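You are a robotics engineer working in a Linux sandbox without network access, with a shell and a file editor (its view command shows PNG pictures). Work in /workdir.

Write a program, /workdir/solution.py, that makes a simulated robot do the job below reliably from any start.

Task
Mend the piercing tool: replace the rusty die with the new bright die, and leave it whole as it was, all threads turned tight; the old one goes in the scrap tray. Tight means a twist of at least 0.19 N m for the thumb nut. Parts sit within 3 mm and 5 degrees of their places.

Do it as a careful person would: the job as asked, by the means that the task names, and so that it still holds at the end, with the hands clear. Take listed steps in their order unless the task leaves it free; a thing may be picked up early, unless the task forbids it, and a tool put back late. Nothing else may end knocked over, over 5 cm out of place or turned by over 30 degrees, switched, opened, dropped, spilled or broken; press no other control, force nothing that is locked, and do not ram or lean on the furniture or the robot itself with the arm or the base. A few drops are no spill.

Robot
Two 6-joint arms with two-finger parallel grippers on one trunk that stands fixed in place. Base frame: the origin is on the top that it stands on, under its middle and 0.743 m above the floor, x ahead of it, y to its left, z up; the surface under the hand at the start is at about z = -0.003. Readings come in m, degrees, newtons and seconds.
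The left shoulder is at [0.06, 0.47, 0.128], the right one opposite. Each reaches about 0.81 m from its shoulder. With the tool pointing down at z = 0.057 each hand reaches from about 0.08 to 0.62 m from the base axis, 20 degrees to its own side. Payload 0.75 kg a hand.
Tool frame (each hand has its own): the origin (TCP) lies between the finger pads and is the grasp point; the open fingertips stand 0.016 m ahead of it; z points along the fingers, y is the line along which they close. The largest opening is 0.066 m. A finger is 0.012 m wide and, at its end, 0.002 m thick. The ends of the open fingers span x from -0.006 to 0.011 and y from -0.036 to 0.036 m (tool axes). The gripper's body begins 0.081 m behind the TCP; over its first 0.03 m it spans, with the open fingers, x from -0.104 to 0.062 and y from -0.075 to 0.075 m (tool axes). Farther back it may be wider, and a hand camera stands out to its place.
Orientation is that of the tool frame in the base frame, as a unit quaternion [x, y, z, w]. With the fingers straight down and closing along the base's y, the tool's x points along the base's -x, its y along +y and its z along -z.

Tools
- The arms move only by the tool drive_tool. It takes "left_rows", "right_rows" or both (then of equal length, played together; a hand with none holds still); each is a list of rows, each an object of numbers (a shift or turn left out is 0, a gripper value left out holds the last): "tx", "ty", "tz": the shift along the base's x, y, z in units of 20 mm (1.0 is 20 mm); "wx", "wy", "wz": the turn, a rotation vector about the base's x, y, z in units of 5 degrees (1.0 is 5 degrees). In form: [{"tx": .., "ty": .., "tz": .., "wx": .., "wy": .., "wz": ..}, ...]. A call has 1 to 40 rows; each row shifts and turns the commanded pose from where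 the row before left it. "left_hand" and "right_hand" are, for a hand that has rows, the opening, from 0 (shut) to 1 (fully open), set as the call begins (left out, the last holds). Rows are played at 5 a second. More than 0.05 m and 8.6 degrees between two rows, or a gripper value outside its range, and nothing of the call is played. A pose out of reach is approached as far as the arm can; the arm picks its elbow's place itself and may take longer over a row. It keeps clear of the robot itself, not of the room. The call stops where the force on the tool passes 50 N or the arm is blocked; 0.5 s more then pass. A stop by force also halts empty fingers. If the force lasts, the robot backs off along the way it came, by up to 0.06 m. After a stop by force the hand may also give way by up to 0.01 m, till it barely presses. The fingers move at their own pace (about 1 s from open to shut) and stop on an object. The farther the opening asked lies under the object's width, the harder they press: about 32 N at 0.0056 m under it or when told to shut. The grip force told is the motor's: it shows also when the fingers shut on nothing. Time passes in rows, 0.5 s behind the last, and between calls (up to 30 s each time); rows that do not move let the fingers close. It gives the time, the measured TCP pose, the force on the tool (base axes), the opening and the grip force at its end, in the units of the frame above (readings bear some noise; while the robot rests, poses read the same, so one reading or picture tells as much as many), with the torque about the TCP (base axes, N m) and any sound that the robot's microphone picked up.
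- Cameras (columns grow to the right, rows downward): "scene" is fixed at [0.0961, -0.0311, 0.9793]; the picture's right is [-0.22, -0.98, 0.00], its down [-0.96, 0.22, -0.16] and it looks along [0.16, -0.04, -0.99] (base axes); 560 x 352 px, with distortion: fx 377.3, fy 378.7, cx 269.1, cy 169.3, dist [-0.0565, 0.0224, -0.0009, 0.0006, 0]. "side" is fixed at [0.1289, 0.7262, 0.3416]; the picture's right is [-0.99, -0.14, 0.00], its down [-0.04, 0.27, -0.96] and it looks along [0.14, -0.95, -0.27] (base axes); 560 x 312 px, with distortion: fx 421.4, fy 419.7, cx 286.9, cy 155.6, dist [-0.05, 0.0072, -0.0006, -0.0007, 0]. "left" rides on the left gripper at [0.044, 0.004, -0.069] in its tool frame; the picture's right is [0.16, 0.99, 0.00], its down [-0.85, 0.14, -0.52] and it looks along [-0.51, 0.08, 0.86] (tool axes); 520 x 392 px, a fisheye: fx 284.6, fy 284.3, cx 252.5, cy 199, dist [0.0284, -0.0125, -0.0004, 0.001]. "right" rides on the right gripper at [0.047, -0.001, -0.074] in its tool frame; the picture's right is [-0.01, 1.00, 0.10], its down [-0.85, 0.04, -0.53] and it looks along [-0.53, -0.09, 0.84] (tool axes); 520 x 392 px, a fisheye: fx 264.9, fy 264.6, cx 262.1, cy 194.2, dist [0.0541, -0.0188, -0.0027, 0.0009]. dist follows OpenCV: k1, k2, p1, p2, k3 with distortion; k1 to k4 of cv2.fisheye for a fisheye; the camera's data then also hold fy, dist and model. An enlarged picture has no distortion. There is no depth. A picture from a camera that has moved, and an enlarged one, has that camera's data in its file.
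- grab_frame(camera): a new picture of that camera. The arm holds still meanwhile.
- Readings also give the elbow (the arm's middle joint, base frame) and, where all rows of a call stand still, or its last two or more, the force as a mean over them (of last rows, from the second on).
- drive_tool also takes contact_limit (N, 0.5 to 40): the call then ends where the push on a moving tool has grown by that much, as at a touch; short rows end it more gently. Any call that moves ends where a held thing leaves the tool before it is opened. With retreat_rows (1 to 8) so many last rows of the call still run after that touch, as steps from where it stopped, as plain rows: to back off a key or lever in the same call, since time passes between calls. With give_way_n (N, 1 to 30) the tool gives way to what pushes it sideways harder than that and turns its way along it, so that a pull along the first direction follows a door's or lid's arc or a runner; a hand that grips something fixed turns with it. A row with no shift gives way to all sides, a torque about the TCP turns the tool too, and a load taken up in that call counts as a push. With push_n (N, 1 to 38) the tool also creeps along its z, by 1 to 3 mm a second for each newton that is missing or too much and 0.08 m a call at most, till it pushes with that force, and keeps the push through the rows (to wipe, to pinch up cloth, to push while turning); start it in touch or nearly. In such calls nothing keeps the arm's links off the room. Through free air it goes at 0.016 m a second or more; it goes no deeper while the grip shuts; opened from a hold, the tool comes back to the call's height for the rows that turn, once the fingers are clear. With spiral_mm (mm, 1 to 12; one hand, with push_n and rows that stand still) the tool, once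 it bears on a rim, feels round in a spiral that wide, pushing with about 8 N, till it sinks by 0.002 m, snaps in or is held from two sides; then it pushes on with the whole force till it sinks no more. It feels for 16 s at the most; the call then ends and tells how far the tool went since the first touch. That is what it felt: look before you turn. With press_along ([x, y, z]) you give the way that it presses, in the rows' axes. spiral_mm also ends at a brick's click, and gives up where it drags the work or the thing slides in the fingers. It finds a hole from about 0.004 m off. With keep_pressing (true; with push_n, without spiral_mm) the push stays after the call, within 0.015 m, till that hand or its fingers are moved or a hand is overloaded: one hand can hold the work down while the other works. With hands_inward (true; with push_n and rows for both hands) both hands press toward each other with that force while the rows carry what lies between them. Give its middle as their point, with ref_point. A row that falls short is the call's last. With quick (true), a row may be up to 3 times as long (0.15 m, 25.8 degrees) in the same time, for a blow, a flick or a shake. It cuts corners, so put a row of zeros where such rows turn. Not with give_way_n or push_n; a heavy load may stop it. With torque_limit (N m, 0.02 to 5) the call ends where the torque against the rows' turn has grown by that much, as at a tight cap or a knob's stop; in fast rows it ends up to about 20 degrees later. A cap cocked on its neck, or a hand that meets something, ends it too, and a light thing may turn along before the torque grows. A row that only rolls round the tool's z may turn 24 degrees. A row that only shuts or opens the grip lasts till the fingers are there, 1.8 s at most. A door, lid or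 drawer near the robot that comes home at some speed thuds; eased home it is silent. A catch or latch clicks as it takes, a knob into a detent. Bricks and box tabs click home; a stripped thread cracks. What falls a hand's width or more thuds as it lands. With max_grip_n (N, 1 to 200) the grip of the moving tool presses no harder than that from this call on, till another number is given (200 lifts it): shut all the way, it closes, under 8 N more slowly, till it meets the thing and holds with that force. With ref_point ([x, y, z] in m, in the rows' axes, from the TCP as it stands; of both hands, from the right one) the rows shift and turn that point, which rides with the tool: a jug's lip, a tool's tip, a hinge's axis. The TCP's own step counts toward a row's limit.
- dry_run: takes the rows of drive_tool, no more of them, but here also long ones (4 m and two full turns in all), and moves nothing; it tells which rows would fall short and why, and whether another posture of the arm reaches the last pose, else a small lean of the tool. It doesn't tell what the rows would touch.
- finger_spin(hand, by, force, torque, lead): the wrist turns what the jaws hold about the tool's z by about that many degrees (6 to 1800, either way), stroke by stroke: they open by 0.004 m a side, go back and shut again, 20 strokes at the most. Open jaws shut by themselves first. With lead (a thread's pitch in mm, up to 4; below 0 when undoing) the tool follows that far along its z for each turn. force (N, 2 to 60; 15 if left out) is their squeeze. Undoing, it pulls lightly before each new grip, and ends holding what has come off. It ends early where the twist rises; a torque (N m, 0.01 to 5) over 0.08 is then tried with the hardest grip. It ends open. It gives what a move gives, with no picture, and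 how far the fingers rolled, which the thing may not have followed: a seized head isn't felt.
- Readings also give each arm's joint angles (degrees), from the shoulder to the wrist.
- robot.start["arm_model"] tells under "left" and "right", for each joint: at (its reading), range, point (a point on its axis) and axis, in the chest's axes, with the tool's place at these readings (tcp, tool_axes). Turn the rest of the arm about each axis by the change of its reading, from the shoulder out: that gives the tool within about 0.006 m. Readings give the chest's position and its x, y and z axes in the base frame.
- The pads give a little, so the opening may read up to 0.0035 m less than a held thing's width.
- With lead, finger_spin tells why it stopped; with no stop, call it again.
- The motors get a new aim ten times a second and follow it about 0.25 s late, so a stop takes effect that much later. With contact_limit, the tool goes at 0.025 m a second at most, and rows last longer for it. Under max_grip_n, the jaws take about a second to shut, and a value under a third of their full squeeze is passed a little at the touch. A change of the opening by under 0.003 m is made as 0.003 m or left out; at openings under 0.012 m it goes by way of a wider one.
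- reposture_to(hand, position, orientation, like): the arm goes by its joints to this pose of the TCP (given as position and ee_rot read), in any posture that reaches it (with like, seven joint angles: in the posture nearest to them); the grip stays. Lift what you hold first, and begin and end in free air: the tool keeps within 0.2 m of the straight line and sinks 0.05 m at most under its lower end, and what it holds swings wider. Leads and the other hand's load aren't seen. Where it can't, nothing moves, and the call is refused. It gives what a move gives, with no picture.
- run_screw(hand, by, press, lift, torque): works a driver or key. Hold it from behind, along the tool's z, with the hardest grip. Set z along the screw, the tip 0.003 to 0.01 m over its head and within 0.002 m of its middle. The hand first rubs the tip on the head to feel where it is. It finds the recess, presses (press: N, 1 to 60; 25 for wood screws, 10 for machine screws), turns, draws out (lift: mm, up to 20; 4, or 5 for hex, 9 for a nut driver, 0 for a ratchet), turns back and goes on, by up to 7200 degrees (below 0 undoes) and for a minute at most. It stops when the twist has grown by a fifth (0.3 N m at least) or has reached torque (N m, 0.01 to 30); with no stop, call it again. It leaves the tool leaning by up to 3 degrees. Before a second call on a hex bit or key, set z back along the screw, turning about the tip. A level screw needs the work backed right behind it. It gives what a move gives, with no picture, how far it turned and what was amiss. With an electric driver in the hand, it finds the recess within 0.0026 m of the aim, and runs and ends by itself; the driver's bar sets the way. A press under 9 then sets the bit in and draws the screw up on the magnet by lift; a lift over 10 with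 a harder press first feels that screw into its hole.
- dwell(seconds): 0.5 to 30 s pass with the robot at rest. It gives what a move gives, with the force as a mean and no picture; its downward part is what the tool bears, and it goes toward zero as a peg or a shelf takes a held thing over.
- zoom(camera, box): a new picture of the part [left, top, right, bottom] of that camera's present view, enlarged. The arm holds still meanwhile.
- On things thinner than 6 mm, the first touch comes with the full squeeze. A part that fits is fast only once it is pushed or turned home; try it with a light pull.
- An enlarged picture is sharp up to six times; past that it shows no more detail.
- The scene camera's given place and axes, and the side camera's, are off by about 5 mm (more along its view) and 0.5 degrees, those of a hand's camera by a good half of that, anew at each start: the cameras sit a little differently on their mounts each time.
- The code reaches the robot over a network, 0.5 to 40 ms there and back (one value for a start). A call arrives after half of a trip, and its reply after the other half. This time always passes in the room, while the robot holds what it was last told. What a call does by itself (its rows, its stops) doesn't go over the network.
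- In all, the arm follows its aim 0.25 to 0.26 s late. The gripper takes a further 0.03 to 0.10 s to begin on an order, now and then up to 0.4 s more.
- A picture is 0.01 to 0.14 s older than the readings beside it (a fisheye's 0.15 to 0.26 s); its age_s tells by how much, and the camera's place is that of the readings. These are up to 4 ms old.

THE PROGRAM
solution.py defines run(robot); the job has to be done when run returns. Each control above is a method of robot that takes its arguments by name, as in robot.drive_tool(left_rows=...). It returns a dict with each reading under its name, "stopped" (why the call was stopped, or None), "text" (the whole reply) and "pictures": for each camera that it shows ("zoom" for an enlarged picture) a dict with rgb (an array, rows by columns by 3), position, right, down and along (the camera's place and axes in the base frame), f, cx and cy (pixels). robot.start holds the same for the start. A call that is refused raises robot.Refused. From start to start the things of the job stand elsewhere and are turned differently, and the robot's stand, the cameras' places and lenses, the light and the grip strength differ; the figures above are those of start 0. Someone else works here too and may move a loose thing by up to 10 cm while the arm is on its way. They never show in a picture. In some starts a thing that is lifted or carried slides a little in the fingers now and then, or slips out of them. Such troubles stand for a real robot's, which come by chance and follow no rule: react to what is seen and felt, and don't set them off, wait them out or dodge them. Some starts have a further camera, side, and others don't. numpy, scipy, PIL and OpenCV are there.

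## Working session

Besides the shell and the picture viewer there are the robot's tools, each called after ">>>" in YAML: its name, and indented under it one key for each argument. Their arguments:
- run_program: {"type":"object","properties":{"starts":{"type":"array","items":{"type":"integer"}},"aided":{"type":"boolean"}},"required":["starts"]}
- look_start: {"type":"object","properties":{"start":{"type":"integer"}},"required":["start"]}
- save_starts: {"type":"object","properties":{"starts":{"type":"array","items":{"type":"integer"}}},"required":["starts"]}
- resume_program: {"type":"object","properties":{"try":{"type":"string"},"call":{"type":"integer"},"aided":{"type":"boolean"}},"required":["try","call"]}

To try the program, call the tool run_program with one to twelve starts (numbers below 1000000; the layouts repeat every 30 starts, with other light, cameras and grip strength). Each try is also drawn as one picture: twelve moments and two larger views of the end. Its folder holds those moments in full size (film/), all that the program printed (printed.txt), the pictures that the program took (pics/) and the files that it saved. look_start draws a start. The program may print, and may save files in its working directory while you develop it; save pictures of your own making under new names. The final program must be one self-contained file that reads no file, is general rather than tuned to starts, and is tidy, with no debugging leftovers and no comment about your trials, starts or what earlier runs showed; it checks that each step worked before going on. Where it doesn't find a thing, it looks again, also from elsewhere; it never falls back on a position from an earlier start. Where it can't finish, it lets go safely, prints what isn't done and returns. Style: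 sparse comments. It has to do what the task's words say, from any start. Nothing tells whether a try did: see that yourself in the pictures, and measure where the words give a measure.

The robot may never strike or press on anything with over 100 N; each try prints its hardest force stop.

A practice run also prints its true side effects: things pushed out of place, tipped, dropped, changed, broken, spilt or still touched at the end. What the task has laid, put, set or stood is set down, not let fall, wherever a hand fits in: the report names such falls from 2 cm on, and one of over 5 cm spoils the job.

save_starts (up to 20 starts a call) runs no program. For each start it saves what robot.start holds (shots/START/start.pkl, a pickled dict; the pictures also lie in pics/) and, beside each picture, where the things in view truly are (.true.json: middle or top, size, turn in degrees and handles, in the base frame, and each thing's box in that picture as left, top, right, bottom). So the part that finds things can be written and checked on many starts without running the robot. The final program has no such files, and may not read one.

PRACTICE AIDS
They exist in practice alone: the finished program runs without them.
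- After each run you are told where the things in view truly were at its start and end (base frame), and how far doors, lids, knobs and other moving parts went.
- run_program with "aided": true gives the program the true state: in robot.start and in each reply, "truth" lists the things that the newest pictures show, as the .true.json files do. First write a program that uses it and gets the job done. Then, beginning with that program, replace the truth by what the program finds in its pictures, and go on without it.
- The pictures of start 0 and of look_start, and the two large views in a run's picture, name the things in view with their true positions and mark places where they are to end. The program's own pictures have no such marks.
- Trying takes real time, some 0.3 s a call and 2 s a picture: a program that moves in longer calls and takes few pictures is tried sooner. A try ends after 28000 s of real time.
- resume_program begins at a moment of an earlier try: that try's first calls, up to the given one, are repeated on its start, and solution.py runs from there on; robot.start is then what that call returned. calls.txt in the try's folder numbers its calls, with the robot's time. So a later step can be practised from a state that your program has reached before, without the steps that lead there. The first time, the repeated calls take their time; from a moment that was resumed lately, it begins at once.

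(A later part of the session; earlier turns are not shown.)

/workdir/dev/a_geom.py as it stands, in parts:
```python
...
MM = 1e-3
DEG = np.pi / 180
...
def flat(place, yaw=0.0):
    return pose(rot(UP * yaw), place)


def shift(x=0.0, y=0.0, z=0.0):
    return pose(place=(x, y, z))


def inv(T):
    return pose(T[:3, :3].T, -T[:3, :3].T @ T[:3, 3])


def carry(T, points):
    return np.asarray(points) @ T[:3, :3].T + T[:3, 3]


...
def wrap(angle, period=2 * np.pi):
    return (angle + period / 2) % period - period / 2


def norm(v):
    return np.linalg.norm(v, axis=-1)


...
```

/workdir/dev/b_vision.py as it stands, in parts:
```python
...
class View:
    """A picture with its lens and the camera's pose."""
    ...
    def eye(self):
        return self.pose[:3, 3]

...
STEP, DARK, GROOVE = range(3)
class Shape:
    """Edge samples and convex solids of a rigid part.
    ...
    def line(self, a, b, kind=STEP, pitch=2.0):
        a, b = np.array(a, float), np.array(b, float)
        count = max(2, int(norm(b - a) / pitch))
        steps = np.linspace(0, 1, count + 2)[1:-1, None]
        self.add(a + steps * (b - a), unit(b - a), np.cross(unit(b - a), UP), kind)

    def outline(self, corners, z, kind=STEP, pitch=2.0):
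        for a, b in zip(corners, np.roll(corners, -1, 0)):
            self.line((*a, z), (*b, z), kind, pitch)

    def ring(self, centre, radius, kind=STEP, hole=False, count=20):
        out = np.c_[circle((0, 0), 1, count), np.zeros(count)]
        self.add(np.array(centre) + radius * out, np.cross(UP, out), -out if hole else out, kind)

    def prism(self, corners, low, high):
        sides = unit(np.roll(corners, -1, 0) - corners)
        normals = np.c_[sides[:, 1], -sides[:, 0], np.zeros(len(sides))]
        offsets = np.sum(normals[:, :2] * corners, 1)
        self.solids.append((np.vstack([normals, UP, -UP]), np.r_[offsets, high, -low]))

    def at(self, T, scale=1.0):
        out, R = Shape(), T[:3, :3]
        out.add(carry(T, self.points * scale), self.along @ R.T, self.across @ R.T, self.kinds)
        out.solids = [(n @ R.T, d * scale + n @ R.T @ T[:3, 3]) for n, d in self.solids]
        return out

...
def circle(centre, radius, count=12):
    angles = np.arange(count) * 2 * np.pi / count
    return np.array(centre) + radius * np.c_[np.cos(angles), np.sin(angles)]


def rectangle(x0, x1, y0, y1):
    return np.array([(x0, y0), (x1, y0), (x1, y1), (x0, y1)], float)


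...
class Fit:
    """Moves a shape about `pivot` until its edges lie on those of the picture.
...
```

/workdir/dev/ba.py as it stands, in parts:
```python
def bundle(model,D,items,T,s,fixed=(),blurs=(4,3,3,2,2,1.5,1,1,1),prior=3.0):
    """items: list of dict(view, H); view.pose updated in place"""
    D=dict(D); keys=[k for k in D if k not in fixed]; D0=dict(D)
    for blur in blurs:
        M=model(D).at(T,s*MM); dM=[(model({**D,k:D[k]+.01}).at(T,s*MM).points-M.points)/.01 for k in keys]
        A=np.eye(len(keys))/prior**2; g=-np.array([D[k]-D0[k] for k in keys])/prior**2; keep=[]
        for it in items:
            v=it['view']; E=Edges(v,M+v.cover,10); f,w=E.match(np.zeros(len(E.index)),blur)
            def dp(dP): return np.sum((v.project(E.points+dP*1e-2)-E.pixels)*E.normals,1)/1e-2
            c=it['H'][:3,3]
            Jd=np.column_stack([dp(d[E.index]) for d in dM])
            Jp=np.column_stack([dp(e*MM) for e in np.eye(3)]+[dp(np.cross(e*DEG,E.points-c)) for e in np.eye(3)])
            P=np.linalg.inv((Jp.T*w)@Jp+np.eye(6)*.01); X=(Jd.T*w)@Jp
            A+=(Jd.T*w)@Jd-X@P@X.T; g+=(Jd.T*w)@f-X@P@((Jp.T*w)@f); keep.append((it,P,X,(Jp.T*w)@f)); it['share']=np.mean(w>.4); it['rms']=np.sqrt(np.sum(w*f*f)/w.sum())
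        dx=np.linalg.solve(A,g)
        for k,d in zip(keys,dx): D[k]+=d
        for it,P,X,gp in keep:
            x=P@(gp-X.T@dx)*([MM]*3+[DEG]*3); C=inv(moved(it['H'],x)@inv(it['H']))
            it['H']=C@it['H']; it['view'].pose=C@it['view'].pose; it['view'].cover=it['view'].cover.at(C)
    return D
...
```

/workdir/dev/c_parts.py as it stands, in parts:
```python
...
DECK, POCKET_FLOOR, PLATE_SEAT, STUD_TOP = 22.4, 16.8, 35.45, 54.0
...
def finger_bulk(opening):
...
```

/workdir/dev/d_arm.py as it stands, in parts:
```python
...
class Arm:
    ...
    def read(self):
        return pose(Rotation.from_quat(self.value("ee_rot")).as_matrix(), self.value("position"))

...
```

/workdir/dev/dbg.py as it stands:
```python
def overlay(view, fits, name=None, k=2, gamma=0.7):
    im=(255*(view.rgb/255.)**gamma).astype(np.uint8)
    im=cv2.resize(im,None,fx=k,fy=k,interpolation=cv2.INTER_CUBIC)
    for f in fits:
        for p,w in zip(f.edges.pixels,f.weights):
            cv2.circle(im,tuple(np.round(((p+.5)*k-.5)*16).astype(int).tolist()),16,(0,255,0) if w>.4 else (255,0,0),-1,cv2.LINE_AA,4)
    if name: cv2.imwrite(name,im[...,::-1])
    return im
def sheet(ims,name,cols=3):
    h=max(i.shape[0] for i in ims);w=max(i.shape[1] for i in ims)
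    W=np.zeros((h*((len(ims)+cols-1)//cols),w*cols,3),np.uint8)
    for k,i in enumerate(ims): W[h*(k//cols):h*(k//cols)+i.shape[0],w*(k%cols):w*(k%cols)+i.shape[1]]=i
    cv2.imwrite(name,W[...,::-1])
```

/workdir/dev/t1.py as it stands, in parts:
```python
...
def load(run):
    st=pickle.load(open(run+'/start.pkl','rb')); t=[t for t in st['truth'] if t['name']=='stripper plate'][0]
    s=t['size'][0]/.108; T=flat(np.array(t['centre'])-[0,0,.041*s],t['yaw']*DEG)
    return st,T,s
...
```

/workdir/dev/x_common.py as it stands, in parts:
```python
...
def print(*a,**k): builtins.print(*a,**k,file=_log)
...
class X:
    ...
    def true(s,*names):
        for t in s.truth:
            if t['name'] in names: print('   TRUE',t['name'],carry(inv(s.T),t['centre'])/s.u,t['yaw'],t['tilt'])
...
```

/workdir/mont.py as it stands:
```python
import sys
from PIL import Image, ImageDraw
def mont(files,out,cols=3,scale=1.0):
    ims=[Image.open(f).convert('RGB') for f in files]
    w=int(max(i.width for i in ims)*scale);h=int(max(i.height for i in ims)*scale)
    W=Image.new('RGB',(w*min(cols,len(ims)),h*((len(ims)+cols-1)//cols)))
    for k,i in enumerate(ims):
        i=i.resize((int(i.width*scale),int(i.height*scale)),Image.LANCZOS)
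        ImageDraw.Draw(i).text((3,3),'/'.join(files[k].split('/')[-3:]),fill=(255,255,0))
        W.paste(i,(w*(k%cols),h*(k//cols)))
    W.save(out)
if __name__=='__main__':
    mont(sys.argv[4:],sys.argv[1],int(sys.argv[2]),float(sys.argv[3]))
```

```bash
cd /workdir && grep -E '^shut' runs/013_start4/log.txt | cut -c1-900; cd runs/013_start4; python3 ../../mont.py /tmp/m.png 4 0.85 001_tray.png 003_tray.png 004_loc.png 005_pocket.png 007_pocket.png 011_pocket.png 014_bright.png 015_bright.png 016_bright.png 017_bright.png 022_bright.png 023_loc.png; python3 -c "
import pickle;d=pickle.load(open('/workdir/shots/4/start.pkl','rb'));print(d['arm_model']['right'])"
```

```text
shut t 322.7 at [ -31.14 -144.7    74.56] tilt [ 8.08 -0.62] aim-read [  23.67 -490.99 -190.71  -34.35   79.72  123.11] F [ 0.7  4.  -0.7] [-0.06 -0.03 -0.01] w 0.0 25.9 j6 -175 None []
{'at': [7.91, -9.32, 0.0, 80.55, -0.09, 109.94, 7.83], 'range': [[-175.0, 175.0], [-104.0, 70.0], [0.0, 0.0], [2.0, 178.0], [-175.0, 175.0], [-105.0, 126.0], [-175.0, 175.0]], 'point': [[0.06, -0.47, -0.048], [0.06, -0.47, 0.0], [0.06, -0.47, 0.0], [0.0701, -0.4686, 0.3057], [0.2576, -0.4425, 0.3701], [0.3514, -0.4295, 0.4023], [0.3493, -0.4299, 0.2975]], 'axis': [[0.0, 0.0, 1.0], [-0.1377, 0.9905, 0.0], [0.0, 0.0, 0.0], [-0.1377, 0.9905, 0.0], [0.9378, 0.1304, 0.3218], [-0.1372, 0.9905, -0.0016], [-0.0199, -0.0043, -0.9998]], 'slides': [False, False, False, False, False, False, False], 'tcp': [0.3475, -0.4304, 0.2026], 'tool_axes': [[-0.9998, 0.0, 0.0191], [-0.0001, 1.0, -0.0043], [-0.0191, -0.0043, -0.9998]]}
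```

View /tmp/m.png

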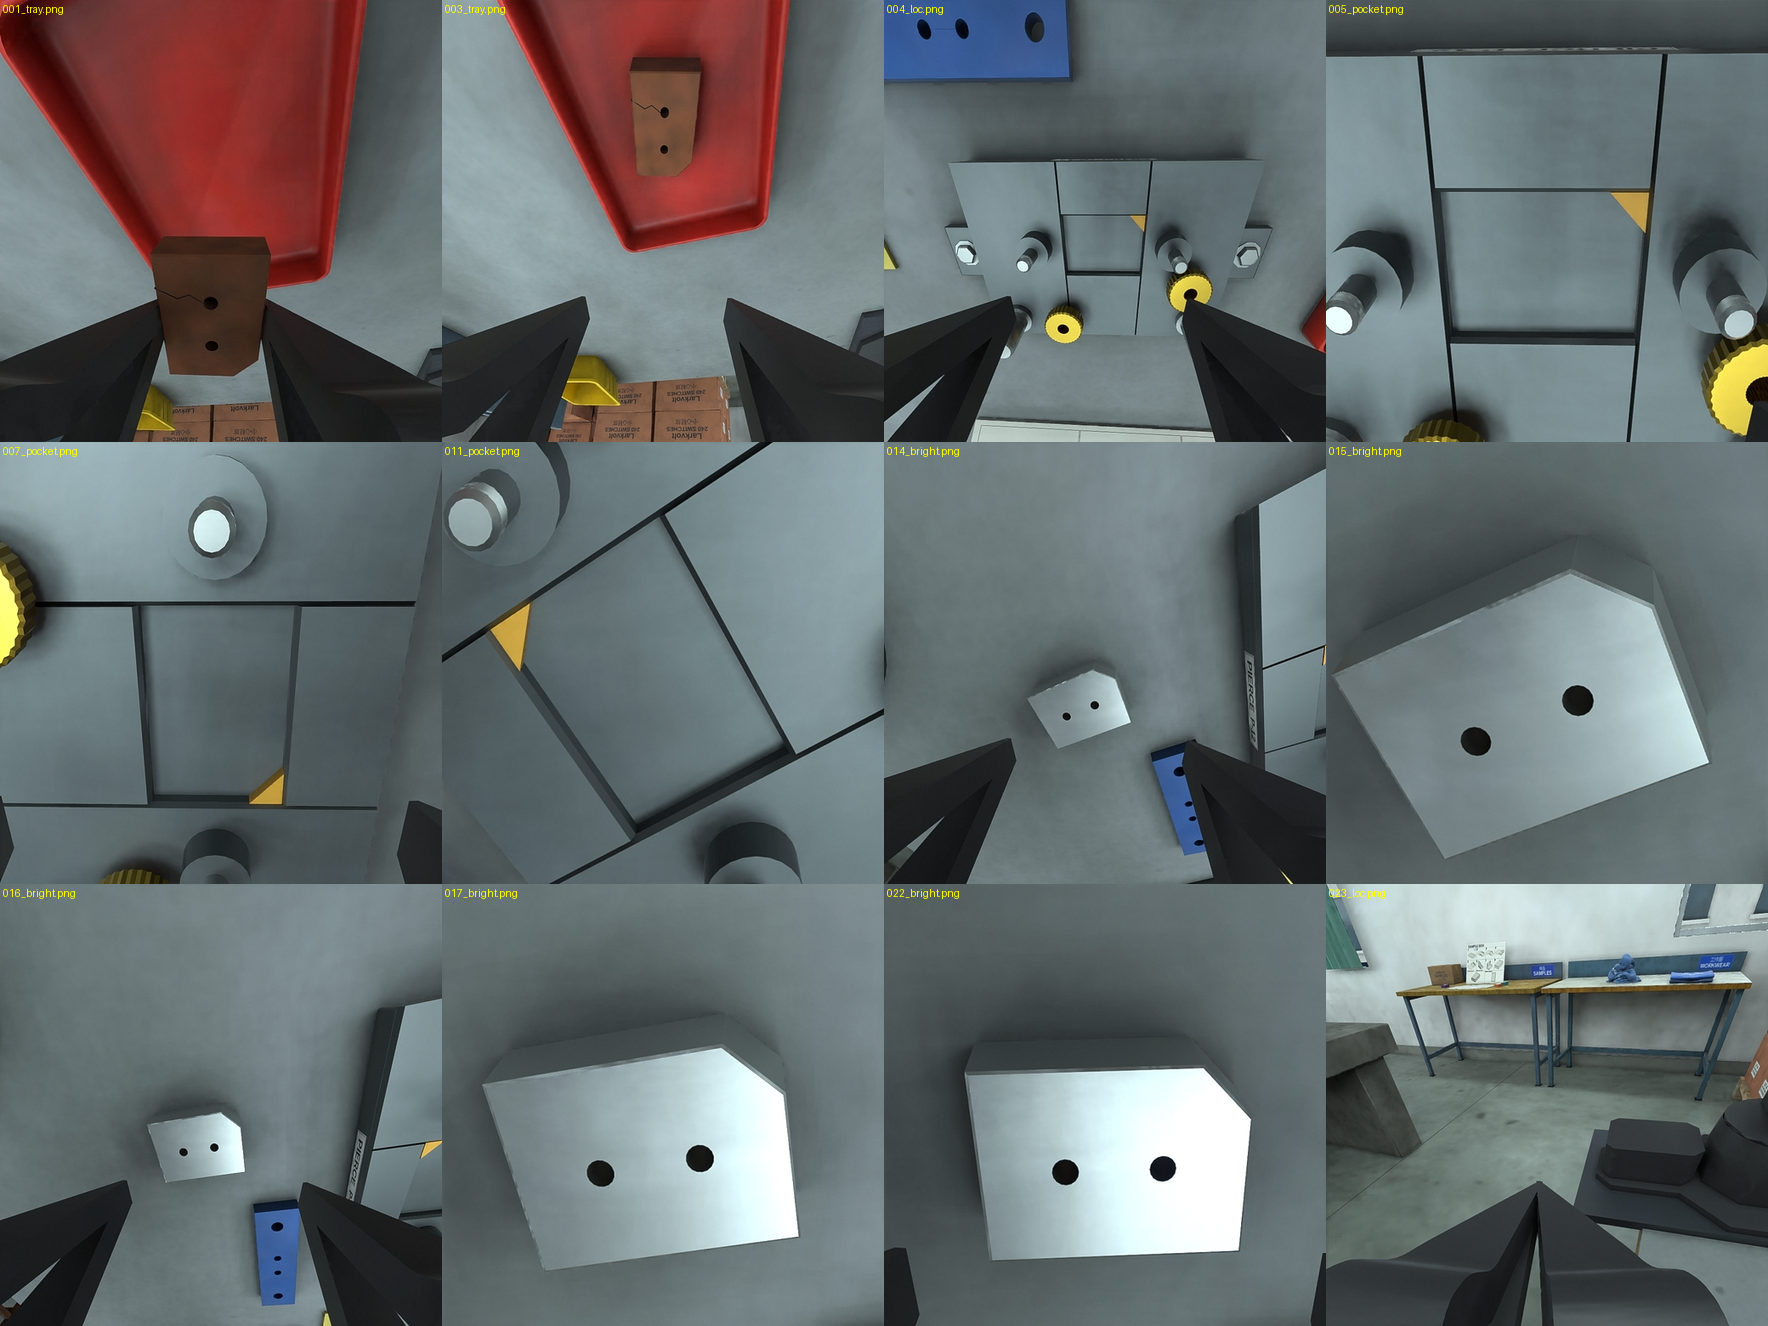

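```bash
cd /workdir && cat dev/t2.py dev/t3.py | head -50; cat > dev/t5.py <<'EOF'
import pickle,glob,sys
for f in ('a_geom','b_vision','c_parts','dbg','ba'): exec(open(f'/workdir/dev/{f}.py').read())
np.set_printoptions(precision=2,suppress=True,linewidth=200)
def load(f):
    d=pickle.load(open(f,'rb')); v=View(d['pic']); v.pose=d['cam']; v.cover=finger_bulk(d['w']).at(d['H']); d['view']=v; d['f']=f; return d
def model(D):
    sh=Shape(); Z=DECK
    deck=rectangle(-79.2,79.2,-42,65.1); sh.outline(deck,Z,pitch=4)
    px,py,fl=D['px'],D['py'],D['floor']
    for r in (rectangle(-79.2,-px,-42,65.1),rectangle(px,79.2,-42,65.1),rectangle(-px,px,-42,-py),rectangle(-px,px,py,65.1)): sh.prism(r,0,Z)
    for s in (-1,1):
        for y0,y1 in ((-42,-18),(18,65)):
            sh.line((s*px,*(((y0,y1)[::-s])[:1]),Z),(s*px,*(((y0,y1)[::-s])[1:]),Z),DARK,1.2)
            sh.line((s*D['gx'],*(((y0,y1)[::s])[:1]),Z),(s*D['gx'],*(((y0,y1)[::s])[1:]),Z),DARK,1.2)
        pillar,bolt=(s*61.4,50.2),(s*93,9.27)
        sh.ring((*pillar,61.4),6.1,DARK); sh.ring((*pillar,28),10.25); sh.prism(circle(pillar,7.7),Z,60)
        sh.outline(rectangle(*sorted((s*70,s*103.6)),-7,25.3),6.7,pitch=3); sh.ring((*bolt,8),8.2,DARK); sh.prism(circle(bolt,6.5),8,13)
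        c=(s*D['sx'],D['sy'])
        sh.ring((*c,D['st']),D['sr'],DARK); sh.ring((*c,D['seat']),D['spr']); sh.ring((*c,D['st2']),D['sr2']); sh.prism(circle(c,D['spr']),Z,D['seat']); sh.prism(circle(c,3.8),Z,D['st2'])
    rim=np.array([(-px+D['kx'],-py),(px,-py),(px,py),(-px,py),(-px,-py+D['ky'])]); sh.outline(rim,Z,pitch=1); sh.outline(rim,fl,pitch=1)
    return sh
if __name__=='__main__':
    items=[load(f) for f in sorted(glob.glob('/workdir/runs/013_start4/0*.pkl'))[3:13]]
    D=dict(px=24.4,gx=23.8,py=17.4,floor=17,kx=8.5,ky=8.5,sx=40,sy=0,st=54,sr=2.8,seat=35.45,spr=8.5,st2=52.8,sr2=3.8)
    D=bundle(model,D,items,items[0]['T'],items[0]['s'],blurs=(4,4,4,3,3,2,2,1.5,1,1,1)); print({k:round(float(v),2) for k,v in D.items()},[round(i['share'],2) for i in items])
    ims=[]
    for it in items[1::2][:4]:
        F=Fit(it['view'],model(D).at(it['T'],it['s']*MM),it['T'],[1e-6]*6,5); ims.append(overlay(it['view'],[F],k=1.6))
    sheet(ims,'/tmp/m.png',2)
EOF
python3 dev/t5.py
```

```text
exec(open('/workdir/dev/t1.py').read().split("if __name__")[0]); exec(open('/workdir/dev/ba.py').read())
out=pickle.load(open('/tmp/corr.pkl','rb')); res={}; allit={}
for run in sorted(set(o[0] for o in out)):
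    st,T,s=load(run); items=[]
    for r,f,corr in out:
        if r!=run: continue
        d=pickle.load(open(f,'rb')); v=View(d['pic']); H=hand_pose(d['state']); v.pose=corr@v.pose; v.cover=fingers(.066).at(corr@H)
        if Fit(v,model(D).at(T,s*MM),corr@H,[.001]*6,5).share>.7: items.append(dict(view=v,H=corr@H,read=H,st=d['state'],f=f))
    res[run]=bundle(model,{**D,'ey0':-7,'ey1':25,'wy':9},items,T,s,fixed=('px',))
    ch=Chain(st); print(run)
    for it in items:
        q=ch.ik(it['read'],np.array(it['st']['right_joint angles'])[ch.use]*DEG)
        if run[-1] in '07': print(it['f'][-9:-4],'%.2f %.2f'%(it['share'],it['rms']),q/DEG,(ch.ik(it['H'],q)-q)/DEG)
    allit[run]=[{k:v for k,v in it.items() if k!='view'}|{'cam':it['view'].pose} for it in items]
pickle.dump(allit,open('/tmp/items.pkl','wb'))
print('; '.join(k+str(np.array([r[k] for r in res.values()])) for k in D))
exec(open('/workdir/dev/t1.py').read().split("if __name__")[0])
items=pickle.load(open('/tmp/items.pkl','rb')); ims=[]
for run,its in items.items():
    A=[];b=[]
    for it in its:
        if it['f'].endswith('_y.pkl'):
            A.append(np.c_[np.eye(3),it['H'][:3,:2]]); b.append(it['H'][:3,3]-it['read'][:3,3])
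    x,res,*_=np.linalg.lstsq(np.vstack(A),np.concatenate(b),rcond=None); print(run,'shift',x[:3]/MM,'mount err',x[3:]/MM,np.sqrt(res/len(A)/3)/MM)
    d=pickle.load(open(run+'/004_tips.pkl','rb')); v=View(d['pic']); H=hand_pose(d['state']); v.pose=shift(x[3],x[4],0)@inv(H)@v.pose
    print(v.eye/MM,v.focal,v.centre); w=d['state']['right_gripper_width']
    for k in (-1,1):
        X,Z=np.meshgrid(np.arange(-20,30,.1),np.arange(-25,25,.1)); P=np.stack([X*MM,np.full_like(X,k*w/2),Z*MM],-1)
        im=np.clip(sample(v.tone,v.project(P))*22-40,0,255).astype(np.uint8)
        for g in range(0,500,50): im[g,::4]=(255,255,0); im[::4,g]=(255,255,0)
        cv2.circle(im,(200,250),3,(255,0,0),-1); ims.append(im)
sheet(ims[::2]+ims[1::2],'/tmp/m.png',3)Traceback (most recent call last):
  File "/workdir/dev/t5.py", line 25, in <module>
    D=bundle(model,D,items,items[0]['T'],items[0]['s'],blurs=(4,4,4,3,3,2,2,1.5,1,1,1)); print({k:round(float(v),2) for k,v in D.items()},[round(i['share'],2) for i in items])
  File "<string>", line 5, in bundle
ValueError: operands could not be broadcast together with shapes (1010,3) (1008,3) 
```

View /tmp/m.png

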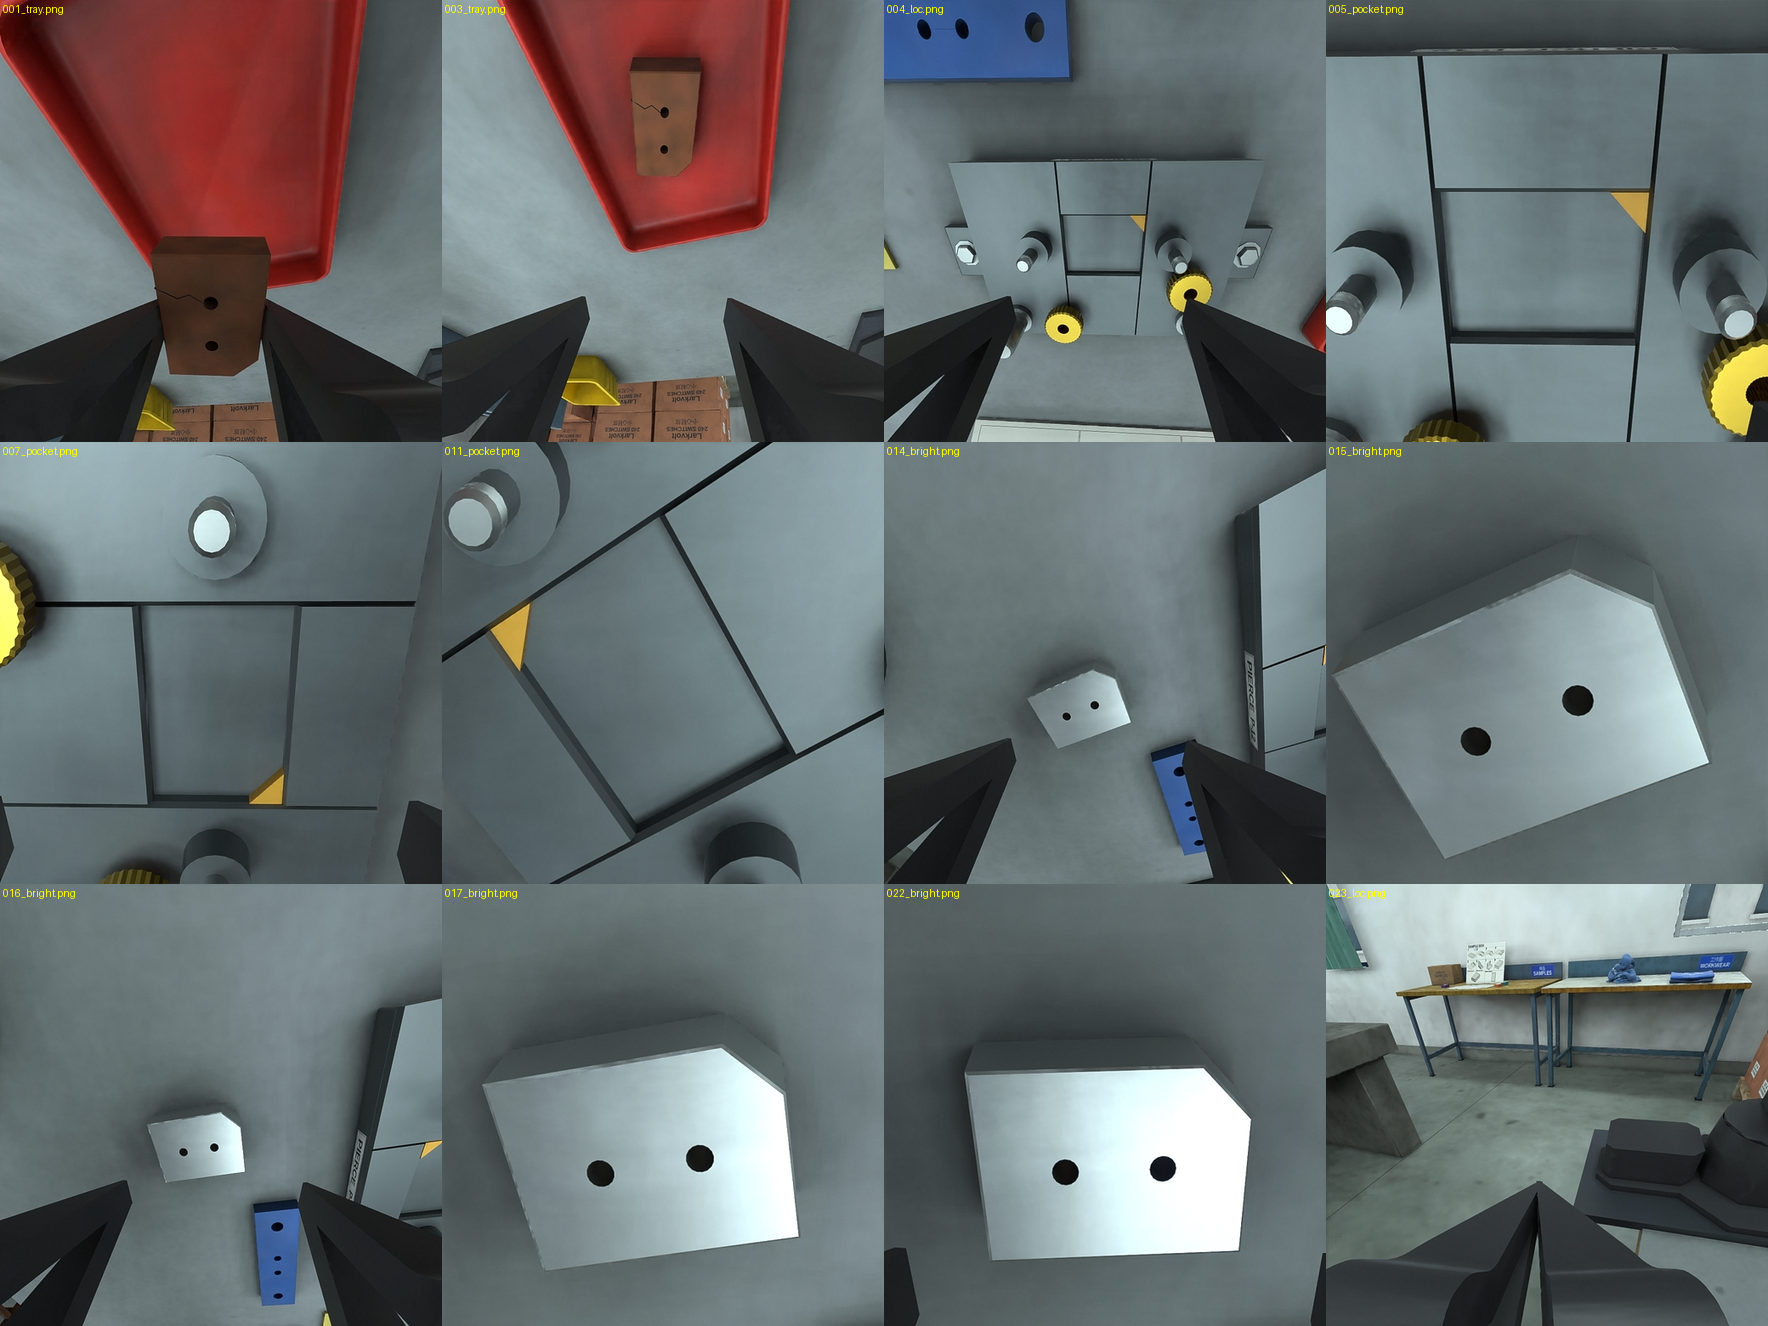

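```bash
cd /workdir && sed -i 's/D\[k\]+.01}).at(T,s\*MM).points-M.points)\/.01/D[k]+1e-5}).at(T,s*MM).points-M.points)\/1e-5/' dev/ba.py && sed -i 's/px=24.4,gx=23.8,py=17.4,floor=17,kx=8.5,ky=8.5/px=24.41,gx=23.8,py=17.42,floor=17,kx=8.53,ky=8.54/' dev/t5.py && python3 dev/t5.py
```

```text
{'px': 24.62, 'gx': 23.56, 'py': 17.38, 'floor': 18.4, 'kx': 9.33, 'ky': 9.49, 'sx': 39.98, 'sy': -0.34, 'st': 53.21, 'sr': 2.78, 'seat': 35.71, 'spr': 9.25, 'st2': 51.69, 'sr2': 3.69} [np.float64(0.93), np.float64(0.88), np.float64(0.85), np.float64(0.79), np.float64(0.91), np.float64(0.78), np.float64(0.91), np.float64(0.97), np.float64(0.91), np.float64(0.96)]
```

View /tmp/m.png

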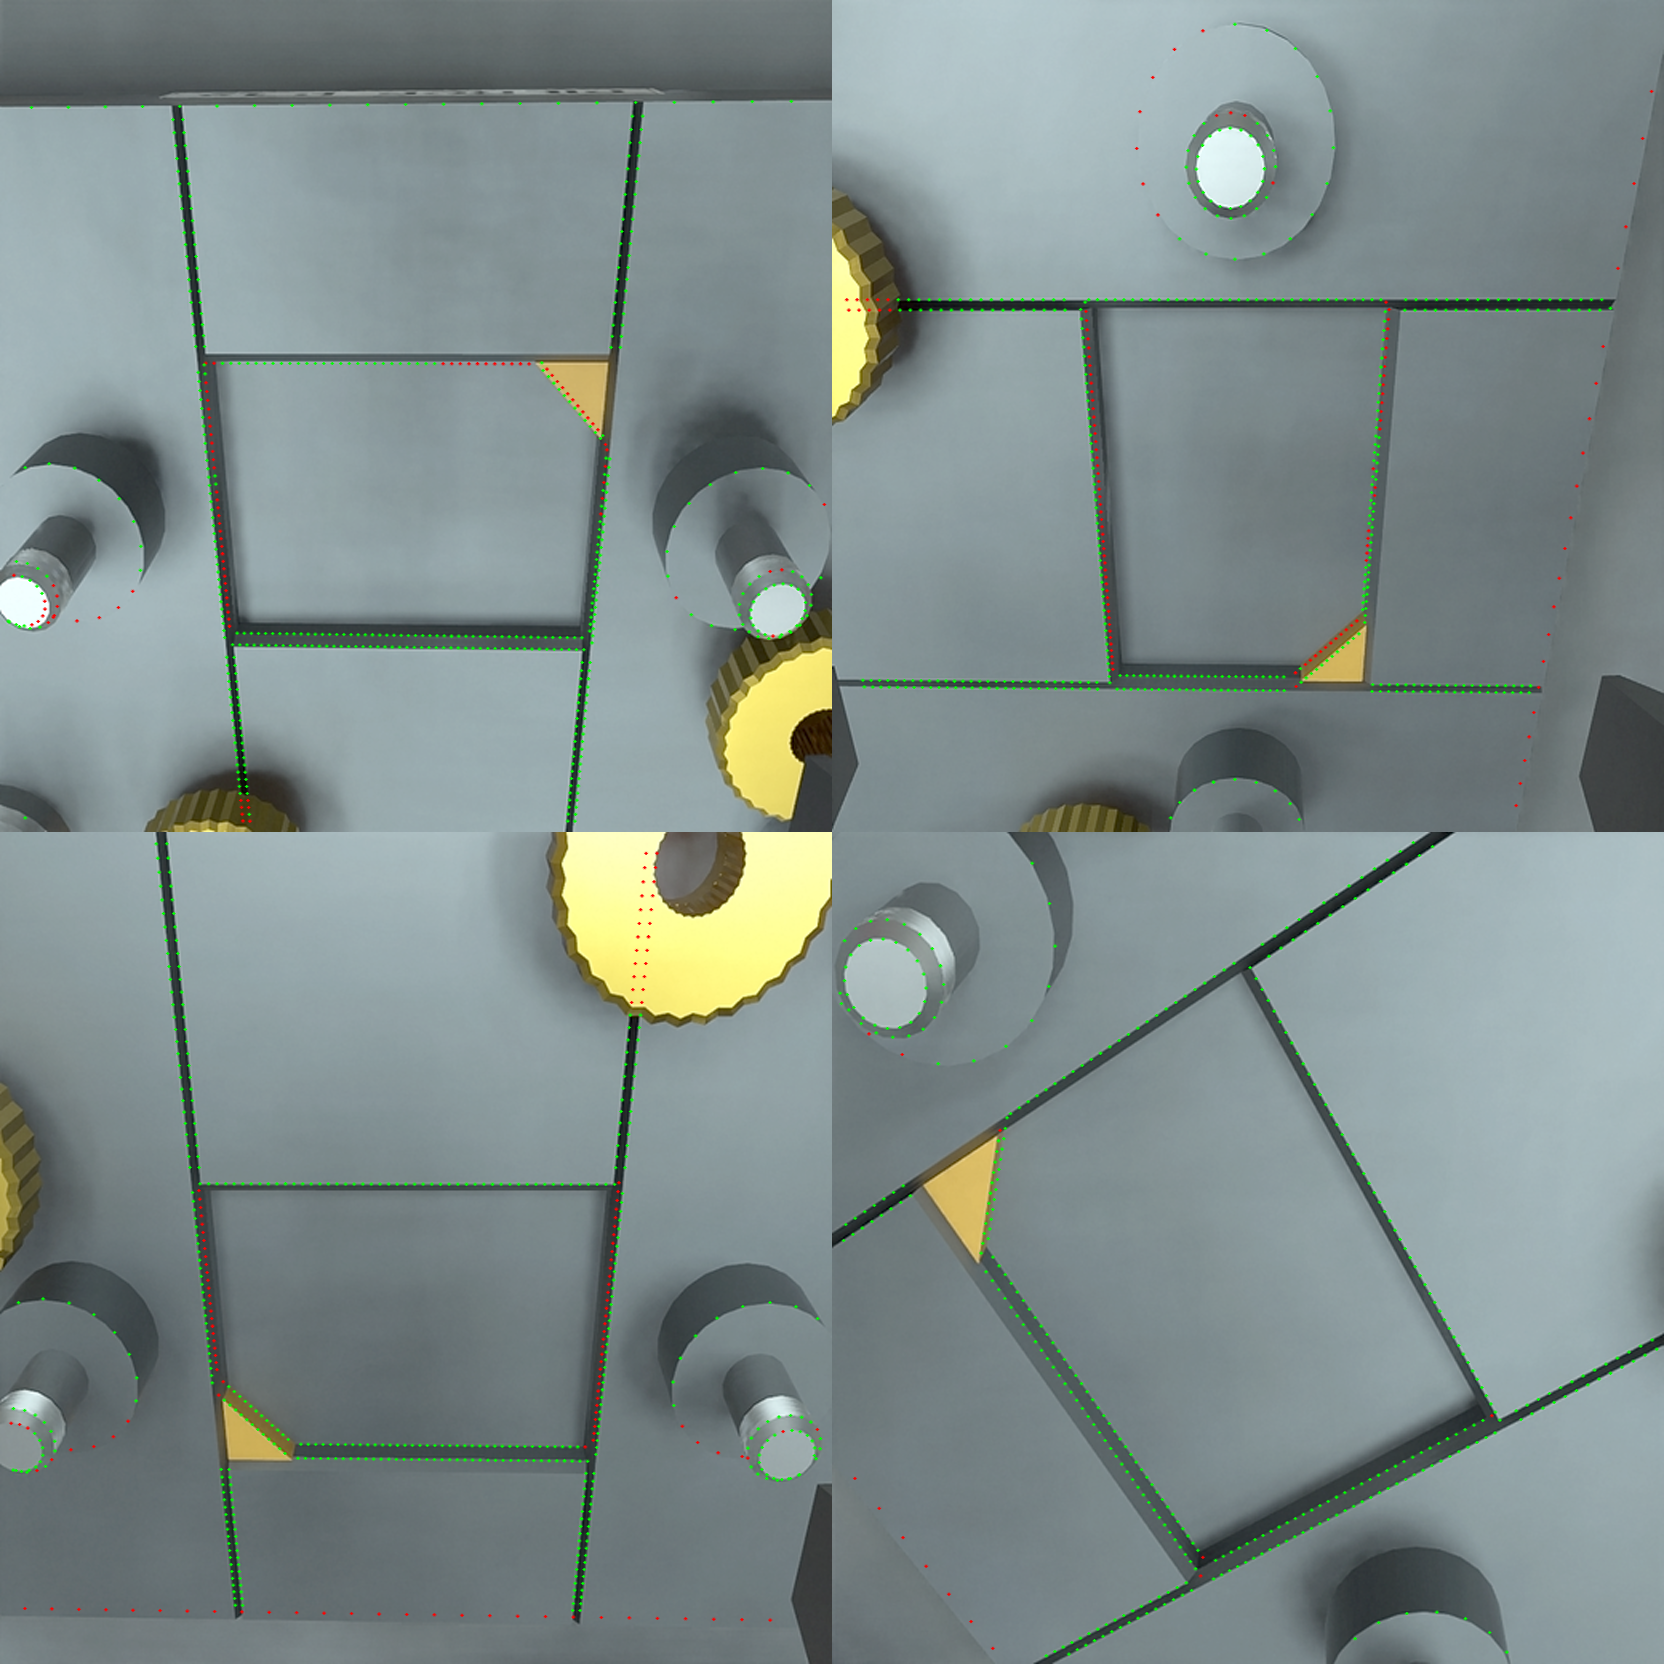

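```bash
cd /workdir && cat > dev/t6.py <<'EOF'
exec(open('/workdir/dev/t5.py').read().split('def model')[0])
def base(D):
    sh=Shape(); Z=DECK
    deck=rectangle(-D['dx'],D['dx'],D['y0'],D['y1']); sh.outline(deck,Z,pitch=4.1)
    px,py,gx,gy,fl=D['px'],D['py'],D['gx'],D['gy'],D['floor']
    for r in (rectangle(-79.2,-px,-41.6,65.4),rectangle(px,79.2,-41.6,65.4),rectangle(-px,px,-41.6,-py),rectangle(-px,px,py,65.4)): sh.prism(r,0,Z)
    for s in (-1,1):
        for y0,y1 in ((-41.5,-18),(18,65)):
            sh.line((s*px,*(((y0,y1)[::-s])[:1]),Z),(s*px,*(((y0,y1)[::-s])[1:]),Z),DARK,1.2)
            sh.line((s*gx,*(((y0,y1)[::s])[:1]),Z),(s*gx,*(((y0,y1)[::s])[1:]),Z),DARK,1.2)
        pillar,bolt=(s*61.4,D['piy']),(s*D['bx'],D['by'])
        sh.ring((*pillar,D['piz']),D['pir'],DARK); sh.ring((*pillar,D['cz']),D['cr']); sh.prism(circle(pillar,7.7),Z,60)
        sh.outline(rectangle(*sorted((s*70,s*D['ex'])),D['ey0'],D['ey1']),D['ez'],pitch=3.1); sh.ring((*bolt,D['wz']),D['wr'],DARK); sh.prism(circle(bolt,6.5),8,13)
        c=(s*D['sx'],0)
        sh.ring((*c,D['st']),D['sr'],DARK); sh.ring((*c,D['seat']),D['spr']); sh.ring((*c,D['st2']),D['sr2']); sh.prism(circle(c,D['spr']),Z,D['seat']); sh.prism(circle(c,3.8),Z,D['st2'])
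    sh.outline(rectangle(-px,px,-py,py),Z,pitch=1.03)
    rim=np.array([(-gx+D['k'],-gy),(gx,-gy),(gx,gy),(-gx,gy),(-gx,-gy+D['k'])]); sh.outline(rim,fl,pitch=1.03)
    return sh
items=[load(f) for f in sorted(glob.glob('/workdir/runs/013_start4/0*.pkl'))[3:13]]
T=items[0]['T']@shift(y=-.34*MM); s=items[0]['s']
D=dict(dx=79.2,y0=-41.66,y1=65.44,px=24.62,gx=23.56,py=17.8,gy=16.8,floor=17,k=8.3,sx=40,st=53.2,sr=2.8,seat=35.6,spr=9.25,st2=51.7,sr2=3.7,piy=50.54,piz=61.4,pir=6.1,cz=28,cr=10.25,bx=93,by=9.6,ex=103.6,ey0=-6.66,ey1=25.64,ez=6.7,wz=8,wr=8.2)
show=lambda D,items: print({k:round(float(v),2) for k,v in D.items()},np.array([i['share'] for i in items]),np.array([i['rms'] for i in items]))
D=bundle(base,D,items,T,s,blurs=(3,3,2,2,1.5,1,1,1)); show(D,items)
def die(D):
    sh=Shape(); o=lambda a,b,k: np.array([(-a+k,-b),(a,-b),(a,b),(-a,b),(-a,-b+k)])
    sh.outline(o(D['a'],D['b'],D['k']),D['h'],pitch=1.03); big=o(D['A'],D['B'],D['K']); sh.outline(big,D['h2'],pitch=1.03); sh.outline(big,D['h0'],pitch=1.03); sh.prism(big,0,D['h2']); sh.prism(o(D['a'],D['b'],D['k']),0,D['h'])
    for x in (-1,1): sh.ring((x*D['hx'],0,D['h']),D['hr'],DARK,hole=True)
    return sh
DB=D
its=[load(f'/workdir/runs/012_start4/{n}.pkl') for n in ('028_loc','029_rusty','031_loc','032_rusty')]
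DD=dict(a=22.7,b=16.1,k=8.3,h=18.6,A=23.2,B=16.6,K=8.6,h2=18.1,h0=0,hx=8.38,hr=2.3)
DD=bundle(lambda D:base(DB)+die(D).at(shift(z=DB['floor'])),DD,its,T,s,blurs=(3,3,2,2,1.5,1,1,1)); show(DD,its)
its=[]
for f in ['012_start4/034_rusty']+[f'013_start4/0{n}_bright' for n in (15,17,19,21,22)]:
    d=load(f'/workdir/runs/{f}.pkl'); C=inv(pickle.load(open(f'/workdir/runs/{f}.N','rb'))); d['view'].pose=C@d['view'].pose; d['view'].cover=d['view'].cover.at(C); d['H']=C@d['H']; its.append(d)
DD=bundle(die,DD,its,np.eye(4),s,fixed=('hx','h'),blurs=(3,3,2,2,1.5,1,1,1)); show(DD,its)
def nut(D):
    sh=Shape(); sh.ring((0,0,D['h']),D['r'],count=120); sh.ring((0,0,D['h']),D['hr'],DARK,hole=True,count=60); sh.ring((0,0,D['h0']),D['R'],count=120); sh.prism(circle((0,0),D['R']-.3,24),D['h0'],D['h']-1); return sh
DN=dict(h=15.7,r=12.1,hr=3.9,h0=6,R=12.8,x=26.9,y=49.4)
DN=bundle(lambda D:base(DB)+nut(D).at(shift(D['x'],D['y'],DECK)),DN,items[::2]+[load(f'/workdir/runs/012_start4/{n}.pkl') for n in ('028_loc','031_loc','033_loc')],T,s,blurs=(3,3,2,2,1.5,1.5)); show(DN,[])
EOF
python3 dev/t6.py; python3 - <<'EOF'
import json
for n in (4,0,7):
    for t in json.load(open(f'/workdir/shots/{n}/pics/000_scene.true.json'))['things']:
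        if 'size' in t: print(n,t['name'],t['size'],t['foot_top_z'])
EOF
```

```text
{'dx': 79.1, 'y0': -41.81, 'y1': 65.19, 'px': 24.6, 'gx': 23.57, 'py': 18.09, 'gy': 16.81, 'floor': 16.92, 'k': 8.29, 'sx': 40.0, 'st': 53.1, 'sr': 2.77, 'seat': 35.44, 'spr': 9.28, 'st2': 51.59, 'sr2': 3.69, 'piy': 50.22, 'piz': 61.38, 'pir': 6.07, 'cz': 28.04, 'cr': 10.23, 'bx': 93.02, 'by': 9.33, 'ex': 103.92, 'ey0': -6.77, 'ey1': 25.62, 'ez': 6.27, 'wz': 7.72, 'wr': 8.23} [0.93 0.96 0.87 0.94 0.87 0.88 0.91 0.99 0.91 0.99] [0.29 0.38 0.29 0.34 0.31 0.22 0.3  0.61 0.3  0.61]
{'a': 23.29, 'b': 16.7, 'k': 8.73, 'h': 18.13, 'A': 23.28, 'B': 16.72, 'K': 8.63, 'h2': 18.0, 'h0': -1.98, 'hx': 8.37, 'hr': 2.24} [0.9  0.99 0.89 0.98] [0.3  0.37 0.33 0.48]
{'a': 22.9, 'b': 16.53, 'k': 8.75, 'h': 18.13, 'A': 22.91, 'B': 16.53, 'K': 8.75, 'h2': 18.06, 'h0': 0.29, 'hx': 8.37, 'hr': 2.23} [0.96 0.96 0.95 0.95 0.96 0.96] [0.45 0.56 0.53 0.56 0.56 0.46]
{'h': 15.79, 'r': 11.99, 'hr': 3.85, 'h0': 5.73, 'R': 12.62, 'x': 26.54, 'y': 49.5} [] []
4 bright die [0.05, 0.036, 0.02] [-0.008, 0.011]
4 stripper plate [0.115, 0.032, 0.012] [0.03, 0.042]
4 thumb nut [0.028, 0.028, 0.017] [0.044, 0.061]
4 thumb nut [0.028, 0.028, 0.017] [0.042, 0.059]
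4 rusty die [0.05, 0.036, 0.02] [0.01, 0.03]Traceback (most recent call last):
  File "<stdin>", line 4, in <module>
KeyError: 'foot_top_z'
```

```bash
cd /workdir && cat > dev/t7.py <<'EOF'
exec(open('/workdir/dev/t5.py').read().split('def model')[0])
import json
def truth(s):
    T={}
    for f in sorted(glob.glob(f'/workdir/shots/{s}/pics/*.true.json')):
        for t in json.load(open(f))['things']:
            if 'centre' in t: T[t['name']]=t
    return T
if __name__=='__main__':
  for s in range(30):
    T=truth(s); p=T['stripper plate']; P=flat(p['centre'],p['yaw']*DEG); d=T.get('bright die'); tr=T.get('scrap tray'); lf=T['tool leaflet']
    n=carry(P,[-.042,0,0]); dl=carry(inv(P),d['centre'])[:2]/MM; tl=carry(inv(P),tr['centre'])[:2]/MM
    LF=flat(lf['centre'],lf['yaw']*DEG); f=lambda q:np.round((carry(inv(LF),q)[:2]+[0,lf['size'][1]/2])/MM)
    print(s,'tool',np.round(P[:2,3]/MM),'nut-pole %.0f'%(norm(n[:2])/MM),'die in tool',np.round(dl),'%4.0f'%wrap(d['yaw']-p['yaw'],360),'pole %.0f sh %.0f'%(norm(np.array(d['centre'][:2]))/MM,norm(d['centre'][:2]-np.array([.06,-.47]))/MM),'tray',np.round(tl),'d-t %.0f'%norm(dl-tl),'leaf',lf['size'],'die',f(d['centre']),'tool',f(p['centre']))
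EOF
python3 dev/t7.py; python3 mont.py /tmp/m.png 2 1.4 start0/pics/000_side.png shots/4/pics/000_side.png
```

```text
0 tool [ 293. -108.] nut-pole 303 die in tool [ 89. 122.]  -98 pole 457 sh 438 tray [-179.  -73.] d-t 332 leaf [0.446, 0.204, 0.282] die [ 83. -84.] tool [  10. -216.]Traceback (most recent call last):
  File "/workdir/dev/t7.py", line 12, in <module>
    n=carry(P,[-.042,0,0]); dl=carry(inv(P),d['centre'])[:2]/MM; tl=carry(inv(P),tr['centre'])[:2]/MM
                                                                                 ~~^^^^^^^^^^
TypeError: 'NoneType' object is not subscriptable
```

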